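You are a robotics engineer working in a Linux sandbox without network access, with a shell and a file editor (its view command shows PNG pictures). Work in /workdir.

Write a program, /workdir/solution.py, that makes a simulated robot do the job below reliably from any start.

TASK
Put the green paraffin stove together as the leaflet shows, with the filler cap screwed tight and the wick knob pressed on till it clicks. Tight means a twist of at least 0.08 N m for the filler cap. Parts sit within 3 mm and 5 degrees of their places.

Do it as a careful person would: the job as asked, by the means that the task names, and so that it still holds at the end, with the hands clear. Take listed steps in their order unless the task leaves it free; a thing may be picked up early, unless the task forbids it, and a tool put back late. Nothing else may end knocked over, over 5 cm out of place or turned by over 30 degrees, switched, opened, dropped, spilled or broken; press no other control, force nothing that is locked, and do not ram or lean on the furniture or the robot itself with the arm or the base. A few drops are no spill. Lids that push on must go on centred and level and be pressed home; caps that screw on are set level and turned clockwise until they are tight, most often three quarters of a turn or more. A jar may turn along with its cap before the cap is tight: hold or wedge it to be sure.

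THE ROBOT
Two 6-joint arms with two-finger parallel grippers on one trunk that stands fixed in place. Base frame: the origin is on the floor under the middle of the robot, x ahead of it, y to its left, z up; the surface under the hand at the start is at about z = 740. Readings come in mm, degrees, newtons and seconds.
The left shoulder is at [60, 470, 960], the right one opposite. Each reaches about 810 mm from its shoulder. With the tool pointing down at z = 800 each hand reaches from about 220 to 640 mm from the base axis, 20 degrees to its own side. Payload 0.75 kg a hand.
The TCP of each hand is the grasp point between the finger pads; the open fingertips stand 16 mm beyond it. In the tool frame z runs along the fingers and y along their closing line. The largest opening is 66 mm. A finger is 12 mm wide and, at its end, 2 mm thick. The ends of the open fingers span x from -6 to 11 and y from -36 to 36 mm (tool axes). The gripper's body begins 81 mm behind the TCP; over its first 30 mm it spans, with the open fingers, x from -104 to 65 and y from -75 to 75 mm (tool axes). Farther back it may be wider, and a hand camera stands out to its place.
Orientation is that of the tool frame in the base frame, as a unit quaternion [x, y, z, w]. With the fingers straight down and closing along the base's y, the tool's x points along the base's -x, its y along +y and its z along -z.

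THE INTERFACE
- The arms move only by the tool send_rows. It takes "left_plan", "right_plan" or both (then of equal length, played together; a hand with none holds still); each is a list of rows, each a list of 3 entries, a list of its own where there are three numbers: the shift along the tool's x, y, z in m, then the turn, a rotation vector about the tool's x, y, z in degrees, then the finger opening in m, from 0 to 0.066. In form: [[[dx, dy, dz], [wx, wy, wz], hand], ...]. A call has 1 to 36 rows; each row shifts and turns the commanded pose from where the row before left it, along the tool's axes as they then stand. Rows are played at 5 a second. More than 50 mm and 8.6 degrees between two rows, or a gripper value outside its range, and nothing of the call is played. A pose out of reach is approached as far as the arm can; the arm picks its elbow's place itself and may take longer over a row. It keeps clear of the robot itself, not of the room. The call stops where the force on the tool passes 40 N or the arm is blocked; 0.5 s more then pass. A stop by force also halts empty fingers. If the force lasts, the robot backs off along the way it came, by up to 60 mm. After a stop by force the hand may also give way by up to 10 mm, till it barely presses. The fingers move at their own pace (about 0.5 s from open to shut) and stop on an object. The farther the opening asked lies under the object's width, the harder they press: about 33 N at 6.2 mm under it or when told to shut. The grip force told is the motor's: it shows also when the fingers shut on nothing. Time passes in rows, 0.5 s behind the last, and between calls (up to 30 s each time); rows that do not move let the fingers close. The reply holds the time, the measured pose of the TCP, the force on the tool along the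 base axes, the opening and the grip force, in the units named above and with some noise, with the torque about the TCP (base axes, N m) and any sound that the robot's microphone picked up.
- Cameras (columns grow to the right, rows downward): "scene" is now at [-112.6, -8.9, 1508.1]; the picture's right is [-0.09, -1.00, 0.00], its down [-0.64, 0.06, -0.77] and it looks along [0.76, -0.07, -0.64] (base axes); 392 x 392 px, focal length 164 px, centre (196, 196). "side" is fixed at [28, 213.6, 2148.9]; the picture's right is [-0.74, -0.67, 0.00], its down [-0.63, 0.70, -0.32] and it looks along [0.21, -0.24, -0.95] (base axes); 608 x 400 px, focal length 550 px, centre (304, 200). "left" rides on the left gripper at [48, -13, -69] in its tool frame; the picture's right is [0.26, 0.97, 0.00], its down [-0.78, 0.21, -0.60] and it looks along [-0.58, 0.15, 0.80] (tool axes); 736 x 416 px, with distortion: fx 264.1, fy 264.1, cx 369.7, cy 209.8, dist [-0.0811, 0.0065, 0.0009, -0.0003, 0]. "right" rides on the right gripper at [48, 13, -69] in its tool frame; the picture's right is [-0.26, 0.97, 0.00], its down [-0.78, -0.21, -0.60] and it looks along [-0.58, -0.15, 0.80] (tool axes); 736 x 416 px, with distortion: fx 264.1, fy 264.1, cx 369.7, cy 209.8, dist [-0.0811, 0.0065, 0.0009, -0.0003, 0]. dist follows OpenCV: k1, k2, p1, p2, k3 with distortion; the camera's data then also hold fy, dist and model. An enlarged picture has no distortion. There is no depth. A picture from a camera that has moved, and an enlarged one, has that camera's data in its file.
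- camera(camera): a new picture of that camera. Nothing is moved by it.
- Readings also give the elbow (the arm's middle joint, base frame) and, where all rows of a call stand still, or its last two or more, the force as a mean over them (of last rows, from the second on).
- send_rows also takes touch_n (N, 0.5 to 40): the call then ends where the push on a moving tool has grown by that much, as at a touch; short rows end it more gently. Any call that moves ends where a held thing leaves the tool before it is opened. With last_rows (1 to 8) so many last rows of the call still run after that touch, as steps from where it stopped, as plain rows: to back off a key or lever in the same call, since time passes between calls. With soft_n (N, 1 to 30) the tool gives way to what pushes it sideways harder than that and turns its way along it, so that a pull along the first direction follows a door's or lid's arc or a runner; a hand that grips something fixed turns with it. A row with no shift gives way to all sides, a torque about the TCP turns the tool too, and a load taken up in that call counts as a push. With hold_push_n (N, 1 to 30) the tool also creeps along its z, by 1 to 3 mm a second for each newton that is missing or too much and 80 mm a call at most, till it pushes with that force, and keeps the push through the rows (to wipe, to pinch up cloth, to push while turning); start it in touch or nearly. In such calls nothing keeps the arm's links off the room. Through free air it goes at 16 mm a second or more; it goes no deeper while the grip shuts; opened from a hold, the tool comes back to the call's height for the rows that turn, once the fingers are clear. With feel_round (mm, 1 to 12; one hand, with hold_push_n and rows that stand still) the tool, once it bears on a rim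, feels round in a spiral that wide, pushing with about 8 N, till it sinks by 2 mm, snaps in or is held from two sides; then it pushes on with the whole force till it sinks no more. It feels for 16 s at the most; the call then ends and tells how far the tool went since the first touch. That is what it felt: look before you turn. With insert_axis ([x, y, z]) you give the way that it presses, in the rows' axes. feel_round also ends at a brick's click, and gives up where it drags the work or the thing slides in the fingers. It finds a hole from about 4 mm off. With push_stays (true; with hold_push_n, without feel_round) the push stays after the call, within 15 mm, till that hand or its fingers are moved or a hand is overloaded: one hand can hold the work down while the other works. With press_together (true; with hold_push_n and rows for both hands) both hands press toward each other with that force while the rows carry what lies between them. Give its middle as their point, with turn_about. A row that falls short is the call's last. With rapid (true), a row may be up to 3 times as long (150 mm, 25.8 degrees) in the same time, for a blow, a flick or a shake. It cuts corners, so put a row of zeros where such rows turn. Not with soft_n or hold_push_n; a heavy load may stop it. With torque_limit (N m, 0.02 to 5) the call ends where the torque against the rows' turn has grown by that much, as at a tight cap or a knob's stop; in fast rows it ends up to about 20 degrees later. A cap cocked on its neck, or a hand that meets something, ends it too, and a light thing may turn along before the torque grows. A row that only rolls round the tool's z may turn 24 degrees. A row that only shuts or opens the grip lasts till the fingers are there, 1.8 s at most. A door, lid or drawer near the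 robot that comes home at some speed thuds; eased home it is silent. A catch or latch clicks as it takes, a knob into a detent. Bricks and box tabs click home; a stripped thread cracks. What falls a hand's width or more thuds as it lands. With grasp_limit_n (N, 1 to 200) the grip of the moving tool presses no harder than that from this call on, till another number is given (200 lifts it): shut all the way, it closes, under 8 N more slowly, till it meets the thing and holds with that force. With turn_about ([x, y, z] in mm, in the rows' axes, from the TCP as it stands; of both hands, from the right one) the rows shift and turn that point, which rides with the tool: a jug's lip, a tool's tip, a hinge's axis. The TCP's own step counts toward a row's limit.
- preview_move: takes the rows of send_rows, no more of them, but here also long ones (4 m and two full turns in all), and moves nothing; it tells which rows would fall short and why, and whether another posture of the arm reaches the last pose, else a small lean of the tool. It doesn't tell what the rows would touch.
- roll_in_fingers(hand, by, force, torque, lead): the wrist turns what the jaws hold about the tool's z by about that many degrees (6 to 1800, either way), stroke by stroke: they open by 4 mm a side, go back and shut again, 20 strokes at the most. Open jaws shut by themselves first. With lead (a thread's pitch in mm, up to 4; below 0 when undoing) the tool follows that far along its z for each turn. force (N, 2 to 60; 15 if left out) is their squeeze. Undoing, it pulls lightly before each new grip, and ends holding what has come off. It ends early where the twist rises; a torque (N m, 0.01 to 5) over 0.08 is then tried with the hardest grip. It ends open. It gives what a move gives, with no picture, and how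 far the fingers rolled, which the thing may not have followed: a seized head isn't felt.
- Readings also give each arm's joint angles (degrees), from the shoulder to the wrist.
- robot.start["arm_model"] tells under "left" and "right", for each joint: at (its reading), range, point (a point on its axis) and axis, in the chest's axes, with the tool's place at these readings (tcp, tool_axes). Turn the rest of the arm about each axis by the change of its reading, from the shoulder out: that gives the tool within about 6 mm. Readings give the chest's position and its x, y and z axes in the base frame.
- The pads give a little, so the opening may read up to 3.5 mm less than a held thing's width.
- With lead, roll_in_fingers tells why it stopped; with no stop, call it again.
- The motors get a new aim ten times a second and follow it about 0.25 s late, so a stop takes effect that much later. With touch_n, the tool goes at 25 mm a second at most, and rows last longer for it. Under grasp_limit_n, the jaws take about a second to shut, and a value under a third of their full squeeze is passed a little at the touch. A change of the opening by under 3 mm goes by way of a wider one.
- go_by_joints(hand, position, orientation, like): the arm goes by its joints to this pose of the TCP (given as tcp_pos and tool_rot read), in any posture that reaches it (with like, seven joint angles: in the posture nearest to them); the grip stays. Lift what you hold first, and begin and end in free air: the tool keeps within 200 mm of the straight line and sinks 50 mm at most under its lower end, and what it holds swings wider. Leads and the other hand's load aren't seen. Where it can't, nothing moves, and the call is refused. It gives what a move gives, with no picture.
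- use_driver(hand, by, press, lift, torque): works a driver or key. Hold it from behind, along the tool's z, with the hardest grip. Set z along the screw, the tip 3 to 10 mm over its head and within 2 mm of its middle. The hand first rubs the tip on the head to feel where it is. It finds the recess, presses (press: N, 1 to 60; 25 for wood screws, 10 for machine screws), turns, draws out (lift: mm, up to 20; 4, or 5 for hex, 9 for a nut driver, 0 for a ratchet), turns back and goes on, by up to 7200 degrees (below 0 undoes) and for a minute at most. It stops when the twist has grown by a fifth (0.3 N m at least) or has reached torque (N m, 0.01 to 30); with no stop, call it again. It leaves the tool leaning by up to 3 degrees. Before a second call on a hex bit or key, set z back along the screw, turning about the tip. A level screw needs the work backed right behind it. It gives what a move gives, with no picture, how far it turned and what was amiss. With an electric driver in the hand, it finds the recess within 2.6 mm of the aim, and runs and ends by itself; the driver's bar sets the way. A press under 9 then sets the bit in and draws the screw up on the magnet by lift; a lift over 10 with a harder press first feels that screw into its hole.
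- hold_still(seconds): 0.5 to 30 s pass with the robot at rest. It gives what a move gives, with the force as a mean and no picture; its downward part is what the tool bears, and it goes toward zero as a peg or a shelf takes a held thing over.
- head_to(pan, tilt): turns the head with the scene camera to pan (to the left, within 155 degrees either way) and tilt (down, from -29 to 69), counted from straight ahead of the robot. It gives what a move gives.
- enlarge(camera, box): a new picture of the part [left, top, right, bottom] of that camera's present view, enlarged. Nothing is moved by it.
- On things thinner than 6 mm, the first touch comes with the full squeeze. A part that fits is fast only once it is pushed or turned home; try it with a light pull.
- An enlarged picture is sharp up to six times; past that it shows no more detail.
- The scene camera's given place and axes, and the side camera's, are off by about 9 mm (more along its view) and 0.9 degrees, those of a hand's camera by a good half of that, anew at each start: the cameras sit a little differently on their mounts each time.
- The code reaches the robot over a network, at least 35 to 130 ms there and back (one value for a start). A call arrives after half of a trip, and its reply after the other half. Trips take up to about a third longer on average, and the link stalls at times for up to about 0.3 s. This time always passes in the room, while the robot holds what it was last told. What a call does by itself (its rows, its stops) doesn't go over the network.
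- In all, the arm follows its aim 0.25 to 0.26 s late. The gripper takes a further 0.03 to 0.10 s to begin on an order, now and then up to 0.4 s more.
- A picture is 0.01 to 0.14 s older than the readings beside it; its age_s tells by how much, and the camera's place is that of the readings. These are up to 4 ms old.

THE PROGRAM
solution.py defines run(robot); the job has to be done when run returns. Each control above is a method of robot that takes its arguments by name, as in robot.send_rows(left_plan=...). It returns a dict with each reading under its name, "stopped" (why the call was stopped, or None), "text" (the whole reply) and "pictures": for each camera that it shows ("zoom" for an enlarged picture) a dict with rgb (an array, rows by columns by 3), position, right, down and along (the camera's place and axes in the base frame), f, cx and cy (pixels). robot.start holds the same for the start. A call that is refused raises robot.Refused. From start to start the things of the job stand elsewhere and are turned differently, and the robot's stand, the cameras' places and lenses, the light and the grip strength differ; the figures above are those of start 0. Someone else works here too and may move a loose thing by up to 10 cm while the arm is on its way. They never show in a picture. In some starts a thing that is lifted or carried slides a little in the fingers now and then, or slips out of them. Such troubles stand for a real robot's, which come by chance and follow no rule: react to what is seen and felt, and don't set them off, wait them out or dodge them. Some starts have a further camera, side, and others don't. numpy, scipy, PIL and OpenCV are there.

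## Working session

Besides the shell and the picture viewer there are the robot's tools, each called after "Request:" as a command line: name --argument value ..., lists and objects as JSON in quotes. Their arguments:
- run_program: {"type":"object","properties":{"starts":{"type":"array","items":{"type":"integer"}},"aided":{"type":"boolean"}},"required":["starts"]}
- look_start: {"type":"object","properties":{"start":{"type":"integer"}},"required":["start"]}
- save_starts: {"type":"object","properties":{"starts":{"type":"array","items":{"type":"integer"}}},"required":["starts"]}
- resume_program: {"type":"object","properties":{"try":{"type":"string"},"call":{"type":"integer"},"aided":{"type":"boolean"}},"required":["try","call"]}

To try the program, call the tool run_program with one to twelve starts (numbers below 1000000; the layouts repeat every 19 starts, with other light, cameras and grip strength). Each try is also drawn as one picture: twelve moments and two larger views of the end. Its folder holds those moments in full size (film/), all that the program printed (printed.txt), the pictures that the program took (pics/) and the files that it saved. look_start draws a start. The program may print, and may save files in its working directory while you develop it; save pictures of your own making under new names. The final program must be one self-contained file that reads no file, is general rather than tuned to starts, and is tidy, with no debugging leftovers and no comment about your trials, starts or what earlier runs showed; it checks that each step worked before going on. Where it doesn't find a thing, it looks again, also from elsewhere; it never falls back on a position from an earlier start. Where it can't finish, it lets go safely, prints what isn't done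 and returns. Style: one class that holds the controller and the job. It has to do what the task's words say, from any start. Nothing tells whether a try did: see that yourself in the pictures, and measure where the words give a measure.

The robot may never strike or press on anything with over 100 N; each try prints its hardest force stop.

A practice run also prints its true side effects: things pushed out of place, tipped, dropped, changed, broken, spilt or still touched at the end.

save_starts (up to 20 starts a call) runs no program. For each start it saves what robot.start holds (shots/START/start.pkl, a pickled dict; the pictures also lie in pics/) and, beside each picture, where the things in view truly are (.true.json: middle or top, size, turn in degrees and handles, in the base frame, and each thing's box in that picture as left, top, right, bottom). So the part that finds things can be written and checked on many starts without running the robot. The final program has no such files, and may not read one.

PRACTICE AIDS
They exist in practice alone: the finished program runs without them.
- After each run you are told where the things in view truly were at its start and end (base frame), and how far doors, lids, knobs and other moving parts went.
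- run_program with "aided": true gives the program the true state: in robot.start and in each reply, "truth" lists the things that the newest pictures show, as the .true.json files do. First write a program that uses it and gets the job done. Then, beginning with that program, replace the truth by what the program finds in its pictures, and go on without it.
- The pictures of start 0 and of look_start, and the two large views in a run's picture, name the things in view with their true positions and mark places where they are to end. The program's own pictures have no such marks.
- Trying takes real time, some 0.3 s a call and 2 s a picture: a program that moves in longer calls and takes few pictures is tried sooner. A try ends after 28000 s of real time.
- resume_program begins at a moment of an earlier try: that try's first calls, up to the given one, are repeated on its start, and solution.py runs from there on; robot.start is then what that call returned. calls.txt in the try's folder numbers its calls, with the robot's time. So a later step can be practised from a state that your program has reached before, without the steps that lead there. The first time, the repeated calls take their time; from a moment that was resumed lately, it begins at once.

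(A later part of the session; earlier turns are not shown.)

Request:
run_program --starts '[300,301,302,303,304,305,306,307,308,309,310,311]'

```text
start 300: the program ran to its end; ended at 1119 s after 782 calls; force stops 0; side effects: none; picture: runs/029_start300/film.png
truly, at the start (base frame, mm): narrow burner sleeve middle [424.0, -56.0, 791.0], turned 167.0 degrees; wide burner sleeve middle [362.0, 353.0, 789.0], turned 140.0 degrees; flame spreader middle [345.0, -57.0, 764.0], turned -5.0 degrees; heat shield middle [631.0, -96.0, 791.0], turned 169.0 degrees; stove post middle [380.0, -195.0, 808.0], turned -90.0 degrees; stove post middle [435.0, -195.0, 808.0], turned -90.0 degrees; stove post middle [490.0, -195.0, 808.0], turned -90.0 degrees; pot support middle [538.0, 433.0, 763.0], turned -2.0 degrees; filler cap middle [585.0, -225.0, 759.0], turned -141.0 degrees; wick knob middle [520.0, -239.0, 761.0], turned -38.0 degrees; stove tank middle [475.0, 120.0, 796.0], turned -90.0 degrees; stove work board middle [495.0, 120.0, 756.0], turned -90.0 degrees
truly, at the end (base frame, mm): narrow burner sleeve middle [475.0, 120.0, 865.0], turned -176.0 degrees; wide burner sleeve middle [475.0, 119.0, 863.0], turned 126.0 degrees; flame spreader middle [475.0, 120.0, 908.0], turned 17.0 degrees; heat shield middle [475.0, 119.0, 857.0], turned 146.0 degrees; stove post middle [547.0, 116.0, 868.0], turned -50.0 degrees; stove post middle [436.0, 59.0, 868.0], turned -82.0 degrees; stove post middle [441.0, 183.0, 868.0], turned -51.0 degrees; pot support middle [474.0, 121.0, 923.0], turned 27.0 degrees; filler cap middle [393.0, 123.0, 823.0], turned 127.0 degrees; wick knob middle [513.0, 46.0, 828.0], turned -125.0 degrees
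The filler cap is tight at 0.19 N m.
The wick knob is pressed home; its click was heard.
The stove is assembled.

start 301: the program ran to its end; ended at 1178 s after 833 calls; force stops 0; side effects: none; picture: runs/029_start301/film.png
truly, at the start (base frame, mm): narrow burner sleeve middle [328.0, 205.0, 791.0], turned -179.0 degrees; wide burner sleeve middle [353.0, 433.0, 789.0], turned -114.0 degrees; flame spreader middle [642.0, -158.0, 764.0], turned 76.0 degrees; heat shield middle [625.0, -51.0, 791.0], turned -92.0 degrees; stove post middle [380.0, -195.0, 808.0], turned -90.0 degrees; stove post middle [435.0, -195.0, 808.0], turned -90.0 degrees; stove post middle [490.0, -195.0, 808.0], turned -90.0 degrees; pot support middle [527.0, 418.0, 763.0], turned -119.0 degrees; filler cap middle [345.0, -121.0, 759.0], turned -42.0 degrees; wick knob middle [543.0, -29.0, 761.0], turned 61.0 degrees; stove tank middle [475.0, 120.0, 796.0], turned -90.0 degrees; stove work board middle [495.0, 120.0, 756.0], turned -90.0 degrees
truly, at the end (base frame, mm): narrow burner sleeve middle [475.0, 119.0, 865.0], turned 167.0 degrees; wide burner sleeve middle [475.0, 119.0, 863.0], turned -151.0 degrees; flame spreader middle [475.0, 118.0, 908.0], turned 122.0 degrees; heat shield middle [474.0, 119.0, 857.0], turned 163.0 degrees; stove post middle [546.0, 118.0, 868.0], turned -49.0 degrees; stove post middle [437.0, 57.0, 868.0], turned -48.0 degrees; stove post middle [440.0, 182.0, 868.0], turned -50.0 degrees; pot support middle [473.0, 119.0, 923.0], turned -91.0 degrees; filler cap middle [392.0, 121.0, 823.0], turned -85.0 degrees; wick knob middle [514.0, 46.0, 828.0], turned 73.0 degrees
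truly, parts that move: yellow box inner wall turns from 90 (shut) to 0 (open) degrees: 0 at the start, 0 to 0 on the way, 0 at the end
The filler cap is tight at 0.12 N m.
The wick knob is pressed home; its click was heard.
narrow sleeve: the narrow sleeve is no longer where it was seen
The stove is assembled.

start 302: the program ran to its end; ended at 1211 s after 892 calls; force stops 0; side effects: none; picture: runs/029_start302/film.png
truly, at the start (base frame, mm): narrow burner sleeve middle [283.0, 228.0, 791.0], turned -93.0 degrees; wide burner sleeve middle [288.0, 358.0, 789.0], turned -113.0 degrees; flame spreader middle [603.0, 138.0, 764.0], turned -25.0 degrees; heat shield middle [552.0, -131.0, 791.0], turned -60.0 degrees; stove post middle [330.0, -195.0, 808.0], turned -90.0 degrees; stove post middle [385.0, -195.0, 808.0], turned -90.0 degrees; stove post middle [440.0, -195.0, 808.0], turned -90.0 degrees; pot support middle [507.0, 406.0, 763.0], turned 23.0 degrees; filler cap middle [293.0, -128.0, 759.0], turned 109.0 degrees; wick knob middle [429.0, -91.0, 761.0], turned 156.0 degrees; stove tank middle [425.0, 120.0, 796.0], turned -90.0 degrees; stove work board middle [445.0, 120.0, 756.0], turned -90.0 degrees
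truly, at the end (base frame, mm): narrow burner sleeve middle [426.0, 119.0, 865.0], turned -93.0 degrees; wide burner sleeve middle [426.0, 119.0, 863.0], turned -137.0 degrees; flame spreader middle [426.0, 119.0, 908.0], turned -31.0 degrees; heat shield middle [426.0, 120.0, 857.0], turned -41.0 degrees; stove post middle [389.0, 58.0, 868.0], turned -78.0 degrees; stove post middle [497.0, 119.0, 868.0], turned -14.0 degrees; stove post middle [390.0, 183.0, 868.0], turned -57.0 degrees; pot support middle [426.0, 119.0, 923.0], turned 29.0 degrees; filler cap middle [344.0, 121.0, 823.0], turned -167.0 degrees; wick knob middle [466.0, 47.0, 828.0], turned -151.0 degrees
filler cap: the filler cap is no longer where it was seen
The filler cap is tight at 0.15 N m.
wick knob: the left arm was stopped: stopped in row 1 (left hand): the held thing left the tool; the commanded pose is now the measured one
The wick knob is pressed home; its click was heard.
The stove is assembled.

start 303: the program ran to its end; ended at 970 s after 696 calls; force stops 0; side effects: none; picture: runs/029_start303/film.png
truly, at the start (base frame, mm): narrow burner sleeve middle [326.0, -16.0, 791.0], turned -10.0 degrees; wide burner sleeve middle [343.0, 237.0, 789.0], turned 110.0 degrees; flame spreader middle [356.0, -214.0, 764.0], turned -35.0 degrees; heat shield middle [570.0, -206.0, 791.0], turned 81.0 degrees; stove post middle [380.0, -345.0, 808.0], turned -90.0 degrees; stove post middle [435.0, -345.0, 808.0], turned -90.0 degrees; stove post middle [490.0, -345.0, 808.0], turned -90.0 degrees; pot support middle [552.0, 272.0, 763.0], turned 139.0 degrees; filler cap middle [314.0, -83.0, 754.0], turned 152.0 degrees; wick knob middle [485.0, -189.0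, 761.0], turned -116.0 degrees; stove tank middle [475.0, -30.0, 796.0], turned -90.0 degrees; stove work board middle [495.0, -30.0, 756.0], turned -90.0 degrees
truly, at the end (base frame, mm): narrow burner sleeve middle [474.0, -30.0, 865.0], turned -22.0 degrees; wide burner sleeve middle [473.0, -30.0, 863.0], turned -46.0 degrees; flame spreader middle [473.0, -30.0, 908.0], turned -51.0 degrees; heat shield middle [474.0, -30.0, 857.0], turned 102.0 degrees; stove post middle [438.0, -93.0, 868.0], turned -68.0 degrees; stove post middle [438.0, 32.0, 868.0], turned -29.0 degrees; stove post middle [545.0, -30.0, 869.0], turned 83.0 degrees; pot support middle [473.0, -30.0, 924.0], turned 30.0 degrees; filler cap middle [392.0, -30.0, 823.0], turned 8.0 degrees; wick knob middle [515.0, -102.0, 828.0], turned -86.0 degrees
The filler cap is tight at 0.16 N m.
The wick knob is pressed home; its click was heard.
pot support: the pot support doesn't sit right
The stove is assembled.

start 304: the program ran to its end; ended at 823 s after 622 calls; force stops 0; side effects: none; picture: runs/029_start304/film.png
truly, at the start (base frame, mm): narrow burner sleeve middle [353.0, 226.0, 791.0], turned -135.0 degrees; wide burner sleeve middle [344.0, 310.0, 789.0], turned -172.0 degrees; flame spreader middle [573.0, -147.0, 764.0], turned -104.0 degrees; heat shield middle [557.0, -292.0, 791.0], turned 112.0 degrees; stove post middle [330.0, -345.0, 808.0], turned -90.0 degrees; stove post middle [385.0, -345.0, 808.0], turned -90.0 degrees; stove post middle [440.0, -345.0, 808.0], turned -90.0 degrees; pot support middle [527.0, 206.0, 763.0], turned 7.0 degrees; filler cap middle [282.0, -330.0, 759.0], turned -73.0 degrees; wick knob middle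 [392.0, -376.0, 761.0], turned 85.0 degrees; stove tank middle [425.0, -30.0, 796.0], turned -90.0 degrees; stove work board middle [445.0, -30.0, 756.0], turned -90.0 degrees
truly, at the end (base frame, mm): narrow burner sleeve middle [424.0, -30.0, 865.0], turned -129.0 degrees; wide burner sleeve middle [424.0, -31.0, 863.0], turned -46.0 degrees; flame spreader middle [424.0, -30.0, 908.0], turned -93.0 degrees; heat shield middle [425.0, -30.0, 857.0], turned 136.0 degrees; stove post middle [388.0, -93.0, 868.0], turned -61.0 degrees; stove post middle [388.0, 32.0, 868.0], turned -56.0 degrees; stove post middle [496.0, -29.0, 868.0], turned -67.0 degrees; pot support middle [424.0, -30.0, 923.0], turned 30.0 degrees; filler cap middle [342.0, -30.0, 823.0], turned 150.0 degrees; wick knob middle [466.0, -101.0, 828.0], turned 42.0 degrees
The filler cap is tight at 0.17 N m.
The wick knob is pressed home; its click was heard.
The stove is assembled.

start 305: the program ran to its end; ended at 922 s after 668 calls; force stops 0; side effects: none; picture: runs/029_start305/film.png
truly, at the start (base frame, mm): narrow burner sleeve middle [358.0, 168.0, 791.0], turned 59.0 degrees; wide burner sleeve middle [302.0, 309.0, 789.0], turned 42.0 degrees; flame spreader middle [525.0, -327.0, 764.0], turned -117.0 degrees; heat shield middle [492.0, -168.0, 791.0], turned 115.0 degrees; stove post middle [330.0, -295.0, 808.0], turned -90.0 degrees; stove post middle [385.0, -295.0, 808.0], turned -90.0 degrees; stove post middle [440.0, -295.0, 808.0], turned -90.0 degrees; pot support middle [506.0, 348.0, 763.0], turned 126.0 degrees; filler cap middle [378.0, -235.0, 759.0], turned 103.0 degrees; wick knob middle [314.0, -222.0, 761.0], turned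 -113.0 degrees; stove tank middle [425.0, 20.0, 796.0], turned -90.0 degrees; stove work board middle [445.0, 20.0, 756.0], turned -90.0 degrees
truly, at the end (base frame, mm): narrow burner sleeve middle [425.0, 20.0, 865.0], turned 47.0 degrees; wide burner sleeve middle [425.0, 21.0, 863.0], turned 17.0 degrees; flame spreader middle [425.0, 20.0, 908.0], turned -81.0 degrees; heat shield middle [424.0, 21.0, 857.0], turned 129.0 degrees; stove post middle [389.0, -42.0, 868.0], turned -73.0 degrees; stove post middle [389.0, 83.0, 868.0], turned 162.0 degrees; stove post middle [497.0, 20.0, 869.0], turned 148.0 degrees; pot support middle [425.0, 20.0, 923.0], turned 149.0 degrees; filler cap middle [343.0, 21.0, 823.0], turned 43.0 degrees; wick knob middle [466.0, -52.0, 828.0], turned -128.0 degrees
filler cap: the right arm was stopped: stopped in row 1 (right hand): the held thing left the tool; the commanded pose is now the measured one
The filler cap is tight at 0.12 N m.
The wick knob is pressed home; its click was heard.
The stove is assembled.

start 306: the program ran to its end; ended at 989 s after 706 calls; force stops 0; side effects: none; picture: runs/029_start306/film.png
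truly, at the start (base frame, mm): narrow burner sleeve middle [402.0, 30.0, 791.0], turned 177.0 degrees; wide burner sleeve middle [646.0, 251.0, 789.0], turned 88.0 degrees; flame spreader middle [417.0, -52.0, 764.0], turned 51.0 degrees; heat shield middle [575.0, -35.0, 791.0], turned -90.0 degrees; stove post middle [380.0, -145.0, 808.0], turned -90.0 degrees; stove post middle [435.0, -145.0, 808.0], turned -90.0 degrees; stove post middle [490.0, -145.0, 808.0], turned -90.0 degrees; pot support middle [423.0, 412.0, 763.0], turned 52.0 degrees; filler cap middle [348.0, -24.0, 759.0], turned -161.0 degrees; wick knob middle [589.0, -117.0, 761.0], turned 177.0 degrees; stove tank middle [475.0, 170.0, 796.0], turned -90.0 degrees; stove work board middle [495.0, 170.0, 756.0], turned -90.0 degrees
truly, at the end (base frame, mm): narrow burner sleeve middle [474.0, 170.0, 865.0], turned -172.0 degrees; wide burner sleeve middle [473.0, 171.0, 863.0], turned 88.0 degrees; flame spreader middle [474.0, 169.0, 908.0], turned 78.0 degrees; heat shield middle [474.0, 170.0, 857.0], turned 12.0 degrees; stove post middle [546.0, 169.0, 868.0], turned -59.0 degrees; stove post middle [436.0, 108.0, 868.0], turned 174.0 degrees; stove post middle [439.0, 233.0, 868.0], turned -42.0 degrees; pot support middle [473.0, 170.0, 923.0], turned 29.0 degrees; filler cap middle [392.0, 172.0, 823.0], turned -72.0 degrees; wick knob middle [514.0, 97.0, 828.0], turned 119.0 degrees
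The filler cap is tight at 0.11 N m.
The wick knob is pressed home; its click was heard.
The stove is assembled.

start 307: the program ran to its end; ended at 1024 s after 712 calls; force stops 0; side effects: none; picture: runs/029_start307/film.png
truly, at the start (base frame, mm): narrow burner sleeve middle [570.0, 147.0, 791.0], turned 177.0 degrees; wide burner sleeve middle [307.0, 249.0, 789.0], turned 1.0 degrees; flame spreader middle [429.0, -161.0, 764.0], turned 108.0 degrees; heat shield middle [567.0, -140.0, 791.0], turned 171.0 degrees; stove post middle [330.0, -245.0, 808.0], turned -90.0 degrees; stove post middle [385.0, -245.0, 808.0], turned -90.0 degrees; stove post middle [440.0, -245.0, 808.0], turned -90.0 degrees; pot support middle [509.0, 374.0, 763.0], turned -56.0 degrees; filler cap middle [360.0, -129.0, 759.0], turned 96.0 degrees; wick knob middle [521.0, -236.0, 761.0], turned 94.0 degrees; stove tank middle [425.0, 70.0, 796.0], turned -90.0 degrees; stove work board middle [445.0, 70.0, 756.0], turned -90.0 degrees
truly, at the end (base frame, mm): narrow burner sleeve middle [425.0, 70.0, 865.0], turned 163.0 degrees; wide burner sleeve middle [424.0, 70.0, 863.0], turned 2.0 degrees; flame spreader middle [424.0, 70.0, 908.0], turned -118.0 degrees; heat shield middle [424.0, 70.0, 857.0], turned -175.0 degrees; stove post middle [496.0, 67.0, 868.0], turned 61.0 degrees; stove post middle [386.0, 9.0, 868.0], turned -62.0 degrees; stove post middle [390.0, 133.0, 868.0], turned -33.0 degrees; pot support middle [423.0, 70.0, 923.0], turned -92.0 degrees; filler cap middle [342.0, 73.0, 823.0], turned -13.0 degrees; wick knob middle [463.0, -3.0, 828.0], turned 14.0 degrees
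The filler cap is tight at 0.16 N m.
The wick knob is pressed home; its click was heard.
The stove is assembled.

start 308: the program ran to its end; ended at 991 s after 749 calls; force stops 0; side effects: none; picture: runs/029_start308/film.png
truly, at the start (base frame, mm): narrow burner sleeve middle [310.0, 309.0, 791.0], turned -84.0 degrees; wide burner sleeve middle [332.0, 471.0, 789.0], turned -19.0 degrees; flame spreader middle [293.0, -131.0, 764.0], turned -77.0 degrees; heat shield middle [410.0, -83.0, 791.0], turned 142.0 degrees; stove post middle [330.0, -195.0, 808.0], turned -90.0 degrees; stove post middle [385.0, -195.0, 808.0], turned -90.0 degrees; stove post middle [440.0, -195.0, 808.0], turned -90.0 degrees; pot support middle [494.0, 411.0, 763.0], turned -180.0 degrees; filler cap middle [610.0, -119.0, 759.0], turned -108.0 degrees; wick knob middle [295.0, -195.0, 761.0], turned -81.0 degrees; stove tank middle [425.0, 120.0, 796.0], turned -90.0 degrees; stove work board middle [445.0, 120.0, 756.0], turned -90.0 degrees
truly, at the end (base frame, mm): narrow burner sleeve middle [424.0, 121.0, 865.0], turned -91.0 degrees; wide burner sleeve middle [424.0, 119.0, 863.0], turned -63.0 degrees; flame spreader middle [423.0, 121.0, 908.0], turned -60.0 degrees; heat shield middle [423.0, 121.0, 857.0], turned 150.0 degrees; stove post middle [389.0, 183.0, 868.0], turned -65.0 degrees; stove post middle [386.0, 59.0, 868.0], turned -67.0 degrees; stove post middle [496.0, 118.0, 868.0], turned -14.0 degrees; pot support middle [423.0, 119.0, 923.0], turned 149.0 degrees; filler cap middle [342.0, 122.0, 823.0], turned -1.0 degrees; wick knob middle [464.0, 47.0, 828.0], turned -27.0 degrees
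The filler cap is tight at 0.17 N m.
The wick knob is pressed home; its click was heard.
The stove is assembled.

start 309: the program ran to its end; ended at 1061 s after 775 calls; force stops 0; side effects: none; picture: runs/029_start309/film.png
truly, at the start (base frame, mm): narrow burner sleeve middle [359.0, 275.0, 791.0], turned -94.0 degrees; wide burner sleeve middle [295.0, 418.0, 789.0], turned 6.0 degrees; flame spreader middle [301.0, -126.0, 764.0], turned 153.0 degrees; heat shield middle [571.0, -147.0, 791.0], turned 169.0 degrees; stove post middle [330.0, -195.0, 808.0], turned -90.0 degrees; stove post middle [385.0, -195.0, 808.0], turned -90.0 degrees; stove post middle [440.0, -195.0, 808.0], turned -90.0 degrees; pot support middle [450.0, 440.0, 763.0], turned 171.0 degrees; filler cap middle [577.0, 73.0, 759.0], turned -4.0 degrees; wick knob middle [286.0, 129.0, 761.0], turned 19.0 degrees; stove tank middle [425.0, 120.0, 796.0], turned -90.0 degrees; stove work board middle [445.0, 120.0, 756.0], turned -90.0 degrees
truly, at the end (base frame, mm): narrow burner sleeve middle [425.0, 120.0, 865.0], turned -100.0 degrees; wide burner sleeve middle [424.0, 121.0, 863.0], turned -24.0 degrees; flame spreader middle [425.0, 121.0, 908.0], turned 177.0 degrees; heat shield middle [425.0, 120.0, 857.0], turned -141.0 degrees; stove post middle [389.0, 183.0, 869.0], turned -58.0 degrees; stove post middle [388.0, 59.0, 868.0], turned -77.0 degrees; stove post middle [496.0, 120.0, 868.0], turned -8.0 degrees; pot support middle [423.0, 121.0, 924.0], turned 150.0 degrees; filler cap middle [342.0, 121.0, 823.0], turned -76.0 degrees; wick knob middle [465.0, 49.0, 828.0], turned -30.0 degrees
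The filler cap is tight at 0.12 N m.
The wick knob is pressed home; its click was heard.
The stove is assembled.

start 310: the program ran to its end; ended at 458 s after 247 calls; force stops 0; side effects: none; picture: runs/029_start310/film.png
truly, at the start (base frame, mm): narrow burner sleeve middle [285.0, 190.0, 791.0], turned 35.0 degrees; wide burner sleeve middle [297.0, 333.0, 789.0], turned -170.0 degrees; flame spreader middle [534.0, -281.0, 764.0], turned -120.0 degrees; heat shield middle [525.0, -185.0, 791.0], turned -90.0 degrees; stove post middle [330.0, -295.0, 808.0], turned -90.0 degrees; stove post middle [385.0, -295.0, 808.0], turned -90.0 degrees; stove post middle [440.0, -295.0, 808.0], turned -90.0 degrees; pot support middle [529.0, 326.0, 763.0], turned 172.0 degrees; filler cap middle [277.0, 13.0, 759.0], turned 131.0 degrees; wick knob middle [582.0, 10.0, 761.0], turned 70.0 degrees; stove tank middle [425.0, 20.0, 796.0], turned -90.0 degrees; stove work board middle [445.0, 20.0, 756.0], turned -90.0 degrees; stove leaflet middle [757.0, 3.0, 873.0], turned -91.0 degrees
truly, at the end (base frame, mm): narrow burner sleeve middle [285.0, 190.0, 791.0], turned 35.0 degrees; wide burner sleeve middle [297.0, 333.0, 789.0], turned -170.0 degrees; flame spreader middle [534.0, -281.0, 764.0], turned -120.0 degrees; heat shield middle [525.0, -185.0, 791.0], turned -90.0 degrees; stove post middle [330.0, -295.0, 808.0], turned -90.0 degrees; stove post middle [385.0, -295.0, 808.0], turned -90.0 degrees; stove post middle [440.0, -295.0, 808.0], turned -90.0 degrees; pot support middle [529.0, 326.0, 763.0], turned 172.0 degrees; filler cap middle [342.0, 22.0, 823.0], turned -129.0 degrees; wick knob middle [531.0,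 -48.0, 761.0], turned 86.0 degrees
The filler cap is tight at 0.10 N m.
wick knob: the wick knob is no longer where it was seen
wick knob: no arm can take the wick knob to its place
wick knob: no arm can take the wick knob to its place
wick knob: no arm can take the wick knob to its place
wick knob: no arm can take the wick knob to its place
wick knob: no arm can take the wick knob to its place
wick knob: no arm can take the wick knob to its place
wick knob: no arm can take the wick knob to its place
Not fitted: wick knob, narrow sleeve, wide sleeve, flame spreader, heat shield, post, post, post, pot support

start 311: the program ran to its end; ended at 1240 s after 955 calls; force stops 0; side effects: none; picture: runs/029_start311/film.png
truly, at the start (base frame, mm): narrow burner sleeve middle [677.0, 289.0, 791.0], turned 17.0 degrees; wide burner sleeve middle [405.0, 430.0, 789.0], turned 18.0 degrees; flame spreader middle [552.0, -67.0, 764.0], turned -98.0 degrees; heat shield middle [666.0, -33.0, 791.0], turned 108.0 degrees; stove post middle [430.0, -145.0, 808.0], turned -90.0 degrees; stove post middle [485.0, -145.0, 808.0], turned -90.0 degrees; stove post middle [540.0, -145.0, 808.0], turned -90.0 degrees; pot support middle [562.0, 469.0, 763.0], turned 165.0 degrees; filler cap middle [388.0, -26.0, 759.0], turned -122.0 degrees; wick knob middle [647.0, -135.0, 761.0], turned 178.0 degrees; stove tank middle [525.0, 170.0, 796.0], turned -90.0 degrees; stove work board middle [545.0, 170.0, 756.0], turned -90.0 degrees
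truly, at the end (base frame, mm): narrow burner sleeve middle [524.0, 170.0, 865.0], turned -8.0 degrees; wide burner sleeve middle [523.0, 170.0, 863.0], turned -6.0 degrees; flame spreader middle [524.0, 170.0, 908.0], turned -74.0 degrees; heat shield middle [523.0, 171.0, 857.0], turned 19.0 degrees; stove post middle [595.0, 170.0, 868.0], turned -37.0 degrees; stove post middle [488.0, 233.0, 868.0], turned -78.0 degrees; stove post middle [487.0, 108.0, 868.0], turned -46.0 degrees; pot support middle [523.0, 170.0, 923.0], turned 150.0 degrees; filler cap middle [441.0, 171.0, 823.0], turned -163.0 degrees; wick knob middle [564.0, 98.0, 828.0], turned -170.0 degrees
truly, parts that move: yellow box inner wall turns from 90 (shut) to 0 (open) degrees: 0 at the start, 0 to 0 on the way, 0 at the end
The filler cap is tight at 0.11 N m.
The wick knob is pressed home; its click was heard.
The stove is assembled.
```

View /workdir/runs/029_start310/film.png

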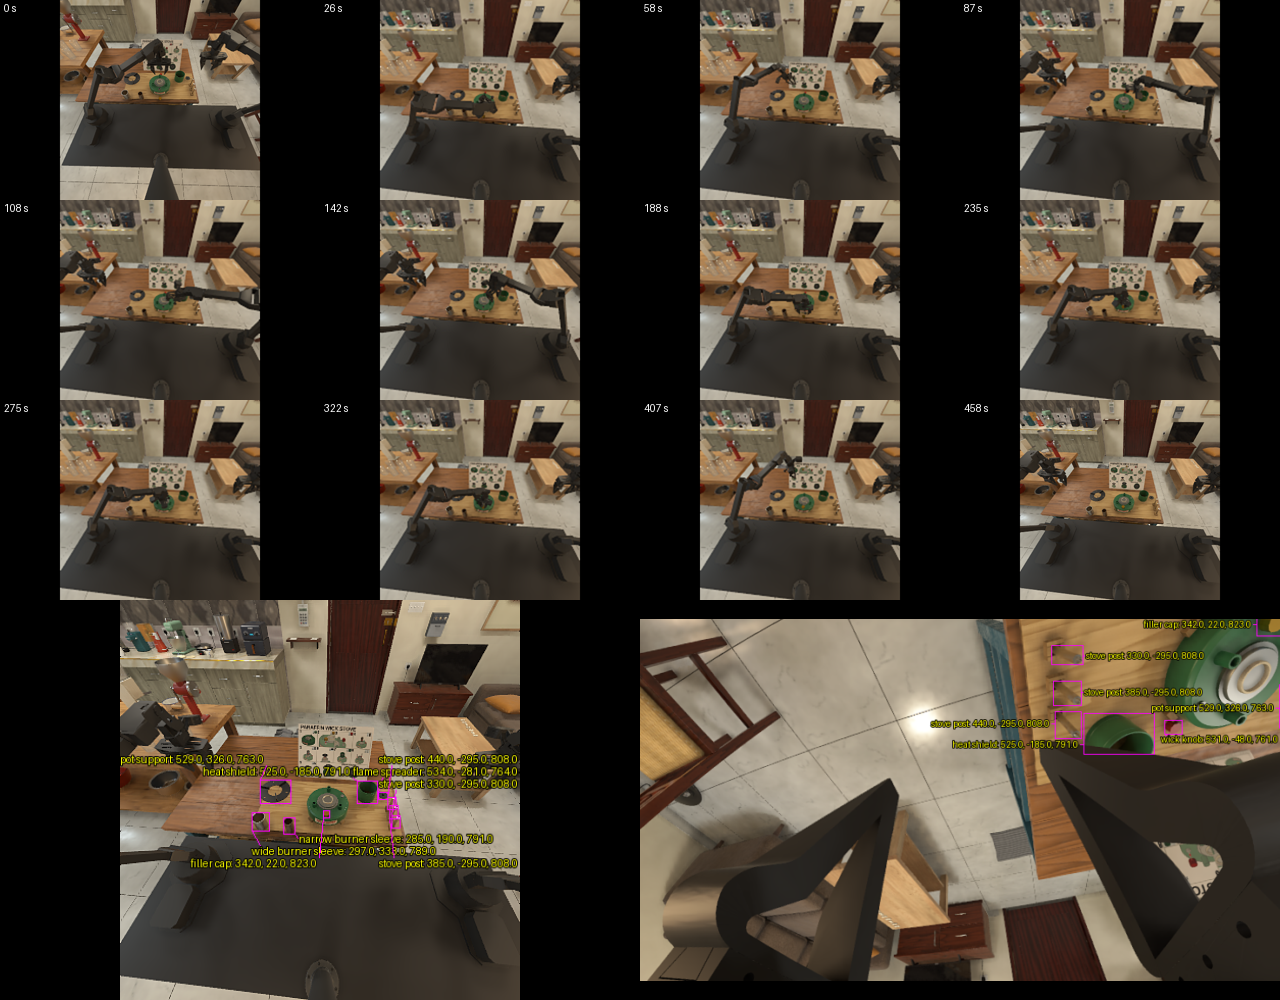

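```bash
cd /workdir && cat src/50_plan.py
```

```text
    # ---------------------------------------------------------------- keeping clear

    def things(self, without=None):
        """The shapes and poses of the tank and of all parts found."""
        things = [(TANK_SHAPE, self.tank)] if without is not TANK_SHAPE else []
        return things + [(part.kind.shape, self.place_of(part)) for part in self.parts
                         if part.pose is not None and part is not without]

    def place_of(self, part):
        for arm in self.arms:
            if arm.held is part:
                return self.tool(arm) @ arm.grip
        return part.pose

    def obstacles(self, without=None):
        """All that stands on the board, the tank's chocks and the posts' holders included."""
        return self.columns(self.things(without) + [(CHOCKS, self.board)] + [(HOLDER, T) for T in self.holders])

    @staticmethod
    def columns(things):
        """Shapes as upright columns: x, y, radius, bore and top of each."""
        columns = []
        for shape, T in things:
            slant = np.hypot(T[0, 2], T[1, 2])
            for t in shape.tubes:
                count = int(slant * (t.high - t.low) / 8)
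                for height in np.linspace(t.high, t.low, count + 1):
                    x, y, z = apply(T, t.at + UP * height)
                    columns.append((x, y, t.radius, t.bore * (count == 0), z + slant * t.radius))
        return np.array(columns)

    def ground(self, without=None):
        """The obstacles; while a part is missing, all ground counts as being as high as a post."""
        if all(part.pose is not None for part in self.parts):
            return self.obstacles(without)
        return np.r_[self.obstacles(without), [[*self.tank[:2, 3], 520, 0, self.tank[2, 3] + 115]]]

    def levels(self, points):
        """The height of the surface under each point: the tank's deck, the board or the table."""
        flat = apply(inverse(self.board), points)[:, :2]
        off_board = np.any((flat < BOARD[:, 0]) | (flat > BOARD[:, 1]), axis=1)
        on_tank = np.linalg.norm(flat, axis=1) < TANK[1].radius
        return self.tank[2, 3] + DECK * on_tank - BOARD_THICKNESS * off_board

    def room(self, points, columns):
        """The least distance from these points to the columns, the leaflet or the robot's own ledge."""
        r = np.hypot(points[:, :1] - columns[:, 0], points[:, 1:2] - columns[:, 1])
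        beside = np.maximum(r - columns[:, 2], np.where(columns[:, 3] > 0, columns[:, 3] - r, -99))
        above = points[:, 2:] - columns[:, 4]
        distance = np.where((beside > 0) & (above > 0), np.hypot(beside, above), np.maximum(beside, above))
        x, y, z = apply(inverse(self.board), points).T
        leaflet = np.max([215 + 0.33 * z - x, np.abs(y) - 290, z - 265], axis=0)
        ledge = np.hypot(*np.maximum(points[:, ::2] - LEDGE, 0).T) - LEDGE_ROOM
        return min(distance.min(), leaflet.min(), ledge.min())

    @staticmethod
    def finger_points(opening):
        return FINGER_POINTS + np.outer(np.repeat([-1, 1], len(FINGER_POINTS) // 2), [0, opening / 2, 0])

    @staticmethod
    def hull(kind):
        """Points around a part, in its own frame."""
        return np.concatenate([t.at + t.radius * ring(int(3 + t.radius / 2.5)) + UP * z
                               for t in kind.shape.tubes[:4] for z in (t.low, t.high)])

    def clearance(self, arm, T, columns):
        """Room around the hand, and around what it holds, at this tool pose."""
        points = [self.finger_points(arm.opening if arm.held is None else arm.held.kind.width), BODY_POINTS]
        if arm.held is not None:
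            points.append(apply(arm.grip, self.hull(arm.held.kind)))
        points = apply(T, np.concatenate(points))
        return min(self.room(points, columns), points[:, 2].min() - self.tank[2, 3])

    def raised(self, arm, q, height):
        """Path from a posture that lifts the tool without turning it, drawing in where the reach ends."""
        T, path = self.tool(arm, q), [q]
        inward = unit((arm.shoulder - T[:3, 3] + WRIST * T[:3, 2]) * [1, 1, 0])
        for rise in np.linspace(0, height, int(height / 16) + 2)[1:] if height > 1 else []:
            for _ in range(25):
                q = self.solve(arm, lifted(T, rise), -5)
                if q is not None:
                    path.append(q)
                    break
                T = pose(p=3 * inward) @ T
        return path

    def free_height(self, arm, q, columns, ends):
        """The least height, at or over a posture, with room to travel; near the ends of the way,
        given as pose and clearance, less room will do."""
        best = (-TRAVEL_ROOM / 2, None)
        for T in (self.tool(arm, above) for above in self.raised(arm, q, 300)):
            wanted = min([TRAVEL_ROOM] + [room - 2 + 0.3 * np.linalg.norm((T - E)[:2, 3])
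                                          + 18 * np.abs(T - E)[:3, :3].max() for E, room in ends])
            spare = self.clearance(arm, T, columns) - wanted
            if spare >= 0:
                return T[2, 3]
            if spare > best[0]:
                best = (spare, T[2, 3])
        if best[1] is None:
            raise Trouble("there is no free way for the %s hand" % arm.name)
        return best[1]

    def travel(self, arm, goal):
        """Goes to a posture through free air, no higher than it takes to clear what is in the way."""
        self.make_way(arm)
        columns, start, pace = self.ground(arm.held), self.joints(arm), 30 if arm.held is None else 18
        ends = [(T, self.clearance(arm, T, columns)) for T in (self.tool(arm, start), self.tool(arm, goal))]
        line = [start] + self.sweep(arm, [start, goal], pace)
        heights = np.array([self.free_height(arm, q, columns, ends) for q in line])
        heights = np.max([heights, np.r_[heights[1:], 0], np.r_[0, heights[:-1]]], axis=0)
        heights = np.minimum(np.maximum.accumulate(heights), np.maximum.accumulate(heights[::-1])[::-1])
        lifts = [self.raised(arm, q, height - self.tool(arm, q)[2, 3]) for q, height in zip(line, heights)]
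        corners = lifts[0] + [lift[-1] for lift in lifts] + lifts[-1][::-1]
        self.follow(arm, self.sweep(arm, corners, 1.3 * pace))

    def make_way(self, arm):
        """Parks the other arm before this one moves."""
        other = self.arms[arm is self.arms[0]]
        if self.active is other:
            self.travel(other, PARKED)
        self.active = arm

    # ------------------------------------------------------------- choosing a grasp

    @staticmethod
    def grasp(hold, heading, lean):
        """Tool pose in a part's frame, leaning towards the heading, the camera on its low side."""
        return pose(turn(2, heading)) @ pose(turn(1, -lean) @ TOOL_DOWN, hold) @ pose(p=-PAD)

    @staticmethod
    def headings(kind, hold, place, leeway):
        """The ways, in its own frame, that a hand may lean towards a part at this place."""
        if kind is SUPPORT:
            return np.array([60, 180, 300]) + (0 if hold[0] > 0 else 180)
        downhill = np.degrees(np.arctan2(-place[2, 1], -place[2, 0])) * (tilt(place) > 10)
        steps = (180, 12) if tilt(place) > LYING else (12, 4)
        return downhill + np.arange(0, 360, steps[leeway > 0])

    def strain(self, arm, kind, T, rise, columns, leeway=0.0):
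        """How awkward a tool pose is to work at, and to leave straight upward; inf if impossible."""
        lean, slope = 180 - tilt(T), abs(T[2, 1])
        straddles = slope ** 2 < 1 - ((kind.width + 2.5) / (kind.width + kind.gap)) ** 2
        postures = [self.solve(arm, T, -min(leeway, 3)) if lean < 75 and straddles else None]
        if postures[0] is None:
            return np.inf
        postures.append(self.solve(arm, lifted(T, rise), -2 - min(leeway, 3)))
        if postures[1] is None:
            return np.inf
        body = apply(T, BODY_POINTS)
        fingers = apply(T, self.finger_points(kind.width + min(kind.gap, NARROW_GAP)))
        room = leeway + min(self.room(fingers, columns), self.room(body, columns) - 4,
                            body[:, 2].min() - self.tank[2, 3] - 4)
        if room < 2 or (self.levels(fingers) - fingers[:, 2]).max() > 1.5 + leeway:
            return np.inf
        q = np.array(postures)
        slack = np.minimum(q - JOINT_LOW, JOINT_HIGH - q).min()
        stretch = max(EASY_ELBOW - q[:, 2].min(), 0)
        return (60 / min(room, 20) + 1.2 * max(8 - slack, 0) + stretch / 2.5 + (stretch / 9) ** 2
                + abs(q[0, 3]) / 12 + abs(q[0, 5]) / 60 + lean / 10 + (lean / 30) ** 4 + 40 * slope)

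    def distrust(self, T):
        """What it costs that grasps like this one have failed."""
        return sum(15 for failed in self.failed_grasps if np.abs(difference(failed, T)).max() < 12)

    def options(self, part, place, rise, leeway=0.0):
        """For each arm, hold and lean, the best heading to handle the part at this place.  A part
        that has fallen over is taken at leans that allow the hand to stand it up.  With leeway,
        the margins shrink and the hold is higher."""
        kind, columns, found = part.kind, self.obstacles(part), {}
        leans = range(-90, 91, 5) if tilt(part.pose) > LYING else range(0, kind.lean + 1, 5)
        for arm, hold, lean in product(self.arms, kind.holds, leans):
            point = hold + UP * leeway
            grasps = {h: place @ self.grasp(point, h, lean) for h in self.headings(kind, hold, place, leeway)}
            cost, heading = min((self.strain(arm, kind, T, rise, columns, leeway) + self.distrust(T), h)
                                for h, T in grasps.items())
            if cost < np.inf:
                found[arm.name, hold, lean] = Record(arm=arm, hold=point, lean=lean, heading=heading, cost=cost)
        return found

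    @staticmethod
    def pair(picks, puts):
        """The cheapest way to pick up and put down with one grasp, and what it costs."""
        costs = {key: pick.cost + puts[key].cost for key, pick in picks.items() if key in puts}
        key = min(costs, key=costs.get, default=None)
        return (np.inf, None) if key is None else (costs[key], picks[key])

    def free_spots(self, part, radius):
        """Places on the board, between the two arms, with so much room for a part."""
        columns, spots = self.obstacles(part) * [1, 1, 1, 0, 1], []
        inset = min(radius, 45) + 8
        for x in np.arange(BOARD[0][0] + inset, BOARD[0][1] - inset, 12):
            for y in np.arange(BOARD[1][0] + inset, BOARD[1][1] - inset, 12):
                place = self.board @ pose(p=(x, y, 0))
                far = max(np.linalg.norm((place[:3, 3] - arm.shoulder)[:2]) for arm in self.arms)
                room = self.room(place[None, :3, 3], columns) - radius
                if room > 10:
                    spots.append((far - 2.5 * min(room, 40), place))
        chosen = []
        for _, place in sorted(spots, key=lambda spot: spot[0]):
            if len(chosen) < 5 and all(np.linalg.norm((place - other)[:2, 3]) > 45 for other in chosen):
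                chosen.append(place)
        return chosen

    def plan(self, part, seat):
        """The grasp for the next move of a part, and the spot to relay it by, if it needs one."""
        for leeway in (0.0, 1.5, 3.0, 4.5):
            picks = self.options(part, part.pose, self.way_out(part, part.pose), leeway)
            puts = self.options(part, seat, self.way_out(part, seat))
            if part.kind is CAP:
                least = min((abs(put.lean) for put in puts.values()), default=0)
                puts = {key: put for key, put in puts.items() if put.lean == least}
            best, spot = self.pair(picks, puts), None
            for place in self.relay_places(part) if picks and best[0] > RELAY_COST + 12 else ():
                there = self.options(part, place, 25)
                first, second = self.pair(picks, there), self.pair(there, puts)
                cost = max(first[0], second[0]) + RELAY_COST * (1 + part.relays)
                if cost < best[0]:
                    best, spot = (cost, first[1]), place
            if best[1] is not None:
                break
        return Record(part=part, cost=best[0], way=best[1], spot=spot)

    def relay_places(self, part):
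        """Poses on the board to leave a part in: standing, or lying another way if it has fallen over."""
        radius, length = part.kind.rim
        places = self.free_spots(part, radius)
        for spot in self.free_spots(part, np.hypot(radius, length / 2))[:3] if tilt(part.pose) > LYING else ():
            places += [tipped(heading, 90, spot[:3, 3] + UP * radius, length / 2) for heading in range(0, 360, 30)]
        return places

    def way_out(self, part, place):
        """How far a part at this place must rise straight up to be free of what is around it."""
        columns = self.obstacles(part)
        off_axis = np.hypot(*(columns[:, :2] - place[:2, 3]).T)
        near = off_axis < part.kind.rim[0] + np.maximum(4, (columns[:, 2] + 2) * (columns[:, 3] == 0))
        return np.r_[columns[near, 4] - place[2, 3], 0].max() + 14
```

```bash
cd /workdir && cat src/70_handle.py
```

```text
    # -------------------------------------------------------------- picking up

    def opening_at(self, kind, T, columns):
        """The opening that leaves most room, to the part and to its neighbours, at this pose."""
        def room(gap):
            return min(gap / 2, self.room(apply(T, self.finger_points(kind.width + gap)), columns))
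        return kind.width + max(np.linspace(kind.gap, min(kind.gap, NARROW_GAP), 5), key=room)

    def top_of(self, part):
        return self.columns([(part.kind.shape, part.pose)])[:, 4].max()

    def resight(self, arm, part, spread, reach):
        """Measures a part afresh, from where the hand is."""
        view = self.close_up(arm, part, 6 + reach)
        fit = self.measure(part, view, part.pose, spread, reach)
        if fit.support < 0.55:
            fit = max([fit] + self.search(part, view, SHIFTS @ part.pose, spread),
                      key=lambda other: other.support - 0.1 * (other is not fit))
        if fit.support < 0.4 or fit.count < 25:
            self.lose(part)
            raise Trouble("the %s is no longer where it was seen" % part.kind.name)
        part.pose = fit.pose

    def seize(self, part, way):
        """Comes down on a part, looking again on the way, and shuts the fingers on it."""
        arm, kind = way.arm, part.kind
        hold, columns = self.grasp(way.hold, way.heading, way.lean), self.obstacles()
        T = part.pose @ hold
        over, slanted = self.top_of(part) + 8 - apply(T, PAD)[2], tilt(T) < 173
        start = self.reach(arm, T @ pose(p=(0, 0, -20 * slanted)))
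        for rise in over + (15 if slanted else 35) + np.arange(0, 100, 15):
            hover = self.raised(arm, start, rise)[-1]
            if self.clearance(arm, self.tool(arm, hover), columns) > 15:
                break
        self.travel(arm, hover)
        doubt = 0.6 if tilt(part.pose) < 1.5 else 2
        self.resight(arm, part, [3, 3, 2 * doubt, doubt, doubt, 3], 4)
        T = part.pose @ hold
        self.set_fingers(arm, self.opening_at(kind, T, self.obstacles(part)))
        self.glide(arm, lifted(T, over + 4), 20)
        self.settle(arm, lifted(T, over), within=1.5, heights=(-4, 6))
        self.glide(arm, lifted(T, 4), 7)
        self.resight(arm, part, [1.2, 1.2, 1, 0.4, 0.4, 1], 2)
        self.settle(arm, part.pose @ hold)
        if np.abs(self.miss(arm, part.pose @ hold)).max() > 5:
            raise Trouble("the fingers don't get to the %s" % kind.name)
        arm.grip = inverse(self.tool(arm)) @ part.pose
        arm.grip[1, 3] -= apply(arm.grip, turn(2, way.heading) @ way.hold)[1]
        self.set_fingers(arm, 0, grasp_limit_n=200)
        arm.held, arm.match, part.in_holder, self.clicked = part, 0.9, False, False
        self.check_width(arm)

    def pick(self, part, way):
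        self.failed_grasps.append(part.pose @ self.grasp(way.hold, way.heading, way.lean))
        self.seize(part, way)
        self.glide(way.arm, lifted(self.tool(way.arm), self.way_out(part, part.pose)), 9)
        self.check_grip(way.arm)
        self.failed_grasps.pop()

    def grips(self, arm):
        """Whether the fingers stand as far apart as the held part is wide."""
        return -5 < self.reply[arm.name + "_gripper_width"] - arm.held.kind.width < 3 \
            and self.reply[arm.name + "_gripper_width"] > 1.2

    def check_width(self, arm):
        if not self.grips(arm):
            raise Trouble("the %s isn't in the fingers" % arm.held.kind.name)

    def measure_held(self, part, view, grip, expected):
        """Fits a held part; if it matches worse than expected, also as if it had slid."""
        spread = [1, 1, 1.5, 2, 2, 1]
        first = self.measure(part, view, view.tool @ grip, spread, 3)
        if first.support > expected - 0.06:
            return first
        return max([first] + self.search(part, view, view.tool @ SLIDES @ grip, spread),
                   key=lambda fit: fit.support * fit.count / (fit.count + 10) - 0.03 * (fit is not first)
                   - 0.01 * min(np.linalg.norm((fit.pose - first.pose)[:3, 3]), 11))

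    def check_grip(self, arm):
        """Measures how the held part lies in the fingers."""
        self.check_width(arm)
        view = self.close_up(arm, arm.held, 12)
        fit = self.measure_held(arm.held, view, arm.grip, arm.match)
        if fit.support < 0.35:
            raise Trouble("the %s isn't to be seen in the fingers" % arm.held.kind.name)
        arm.grip, arm.match = inverse(view.tool) @ fit.pose, max(fit.support, 0.6)

    # ------------------------------------------------------------ putting down

    def move_tank(self, T):
        """Notes a new pose of the tank, and of what is fitted to it."""
        for part in self.parts:
            if part.seated and part.pose is not None:
                part.pose = T @ inverse(self.tank) @ part.pose
        self.tank = T

    def see_tank(self, arm):
        """The tank's pose as this hand sees it from here, or as last seen if it is hidden."""
        view = self.snap(arm, apply(self.tank, np.r_[ring(12) * 108 + UP * 52, ring(12) * 85 + UP * 90]))
        screens = self.things(TANK_SHAPE)
        fit = self.refine(TANK_SHAPE, self.tank, [view], self.tank, [1.5, 1.5, 0.8, 0.2, 0.2, 1.2],
                          (4, 3, 2, 1.2, 0.7, 0.5), screens)
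        if fit.count < 60:
            return self.tank
        if fit.support < 0.5:
            starts = [self.tank @ pose(turn(2, yaw)) for yaw in range(-24, 25, 6)]
            found = max((self.refine(TANK_SHAPE, T, [view], T, [8, 8, 0.8, 0.2, 0.2, 4],
                                     (9, 6, 4, 3, 2, 1.2, 0.7, 0.5), screens) for T in starts),
                        key=lambda fit: fit.support)
            if found.support < 0.6:
                return self.tank
            self.move_tank(found.pose)
            return found.pose
        x, y, _, _, _, yaw = difference(self.tank, fit.pose)
        self.move_tank(self.tank @ pose(turn(2, yaw), (x / 2, y / 2, 0)))
        return fit.pose

    def best_spin(self, arm, place):
        """The turn about its axis at which the held part is best put in a place; None if there is none."""
        part, best = arm.held, (np.inf, None)
        rise, columns = self.way_out(part, place), self.obstacles(part)
        for spin in (pose(turn(2, a)) for a in range(0, 360, 120 if part.kind is SUPPORT else 6)):
            T = place @ spin @ inverse(arm.grip)
            cost = self.strain(arm, part.kind, T, rise, columns, 3)
            if cost < np.inf and part.kind is CAP:
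                cost += arm.side * self.reach(arm, T)[5] / 10
            if cost < best[0]:
                best = (cost, spin)
        return best[1]

    def carry(self, arm, place):
        """Brings the held part over a place; returns its turn about its axis there."""
        spin = self.best_spin(arm, place)
        if spin is None:
            raise Trouble("the %s can't be set down as it is held" % arm.held.kind.name)
        over = self.reach(arm, lifted(place @ spin @ inverse(arm.grip), self.way_out(arm.held, place)))
        self.travel(arm, self.raised(arm, over, 10)[-1])
        self.check_grip(arm)
        return spin

    def sink(self, arm, T, push=2.5):
        """Lowers the tool to T and a little against it, or against what stops it before."""
        start, last = self.tool(arm), self.joints(arm)
        height = above = first = self.miss(arm, T, arm.grip[:3, 3])[1]
        while height > -push and above - height < push + 1:
            height = max(height - 4.5, -push)
            goal = self.reach(arm, lifted(start, height - first))
            self.turn_joints(arm, goal - last, 2)
            last, above = goal, self.miss(arm, T, arm.grip[:3, 3])[1]

    def bear_down(self, arm, force):
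        """Adds so much to the held part's push straight down, by bending the soft joints."""
        J = self.jacobian(arm, self.joints(arm), arm.grip[:3, 3])
        self.turn_joints(arm, np.degrees(-force * J[2]) / 1000 / JOINT_STIFFNESS, 3)

    def descend(self, arm, T, until, stride):
        """Steps down towards T, keeping over it, till so far above it; False if something stops that."""
        foot = arm.grip[:3, 3]
        above, descent, owed = self.miss(arm, T, foot)[1], stride, 0.0
        for _ in range(14):
            if above < until or owed > 5 + stride:
                break
            self.step_to(arm, lifted(T, above - stride), foot, sparing=descent > 0.4 * stride)
            descent = above - self.miss(arm, T, foot)[1]
            above, owed = above - descent, max(owed + stride - max(descent, 0), 0)
        return above < until

    def enter(self, arm, T):
        """Eases the held part into the mouth of its guide, a post well down it; False if it is stopped."""
        kind = arm.held.kind
        self.settle(arm, lifted(T, kind.entry + 2.2), arm.grip[:3, 3], 0.4, (-1.6, 1.2))
        return self.descend(arm, T, kind.entry - 2, 1.8) and (kind is not POST or self.descend(arm, T, 4, 3.2))

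    def drive_home(self, arm, place):
        """Pushes the held part down its guide, the knob till it clicks; False if it sticks."""
        knob, height, stalls = arm.held.kind is KNOB, np.inf, 0
        self.sink(arm, place @ inverse(arm.grip))
        while not (knob and self.clicked):
            self.check_grip(arm)
            before, height = height, (self.place_of(arm.held) - place)[2, 3]
            stalls += before - height < (0.7 if knob else 3)
            if stalls == (5 if knob else 2) or height < 2.6 and not knob:
                return height < 2.6
            self.bear_down(arm, 3.5)
        return True

    def see_seat(self, arm, seat):
        """Where the held part is to go, by a new picture."""
        place = self.see_tank(arm) @ seat
        if arm.held.kind is SPREADER:
            sleeve = next(part for part in self.parts if part.kind is NARROW)
            fit = self.measure(sleeve, self.close_up(arm, sleeve), sleeve.pose, [1.2, 1.2, 0.8, 0.3, 0.3, 1], 2)
            if fit.support > 0.4:
                place[:2, 3] = apply(fit.pose, UP * NARROW.rim[1])[:2]
        return place

    def insert(self, arm, seat):
        """Lowers the held part onto a seat of the tank, trying a little aside if it won't go in."""
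        entry, arm.held.goal = arm.held.kind.entry, seat
        seat = seat @ self.carry(arm, self.tank @ seat)
        T = self.see_seat(arm, seat) @ inverse(arm.grip)
        if self.miss(arm, T)[1] > entry + 35:
            self.glide(arm, lifted(T, entry + 14), 14, arm.grip[:3, 3])
            self.check_grip(arm)
            T = self.see_seat(arm, seat) @ inverse(arm.grip)
        for shift in np.r_[np.zeros((2, 3)), 0.9 * ring(4), 1.8 * ring(4, 45)]:
            T = pose(p=shift) @ T
            self.glide(arm, lifted(T, entry + 8), 14, arm.grip[:3, 3])
            self.step_to(arm, lifted(T, entry + 4), arm.grip[:3, 3])
            if self.enter(arm, T) and self.drive_home(arm, T @ arm.grip):
                return
            self.relax(arm)
            self.glide(arm, lifted(self.tool(arm), entry + 10 - self.miss(arm, T, arm.grip[:3, 3])[1]), 9)
            self.check_grip(arm)
            T = self.see_seat(arm, seat) @ inverse(arm.grip)
        raise Trouble("the %s won't go in" % arm.held.kind.name)

    def set_down(self, arm, spot):
        T = spot @ self.carry(arm, spot) @ inverse(arm.grip)
        self.glide(arm, lifted(T, 8), 14, arm.grip[:3, 3])
        self.step_to(arm, lifted(T, 3), arm.grip[:3, 3])
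        self.sink(arm, T)
        self.let_go(arm)

    def relax(self, arm):
        """Takes the push off the joints, so that the hand stays put when it opens."""
        q = self.joints(arm)
        forward, width = self.lags(arm, q)
        arm.slack = np.full(6, 0.5)
        self.play(arm, [q - forward - width / 2], rest=0)

    def release(self, arm):
        part, T = arm.held, self.tool(arm)
        part.pose = T @ arm.grip
        self.relax(arm)
        self.set_fingers(arm, self.opening_at(part.kind, T, self.obstacles(part)))
        arm.held = None

    def let_go(self, arm):
        """Opens the fingers and lifts them off the part."""
        part, T = arm.held, self.tool(arm)
        self.release(arm)
        self.glide(arm, lifted(T, self.top_of(part) + 10 - apply(T, PAD)[2]), 8)
        self.follow(arm, self.raised(arm, self.joints(arm), 30)[1:])
        self.set_fingers(arm, FULL_OPENING)
```

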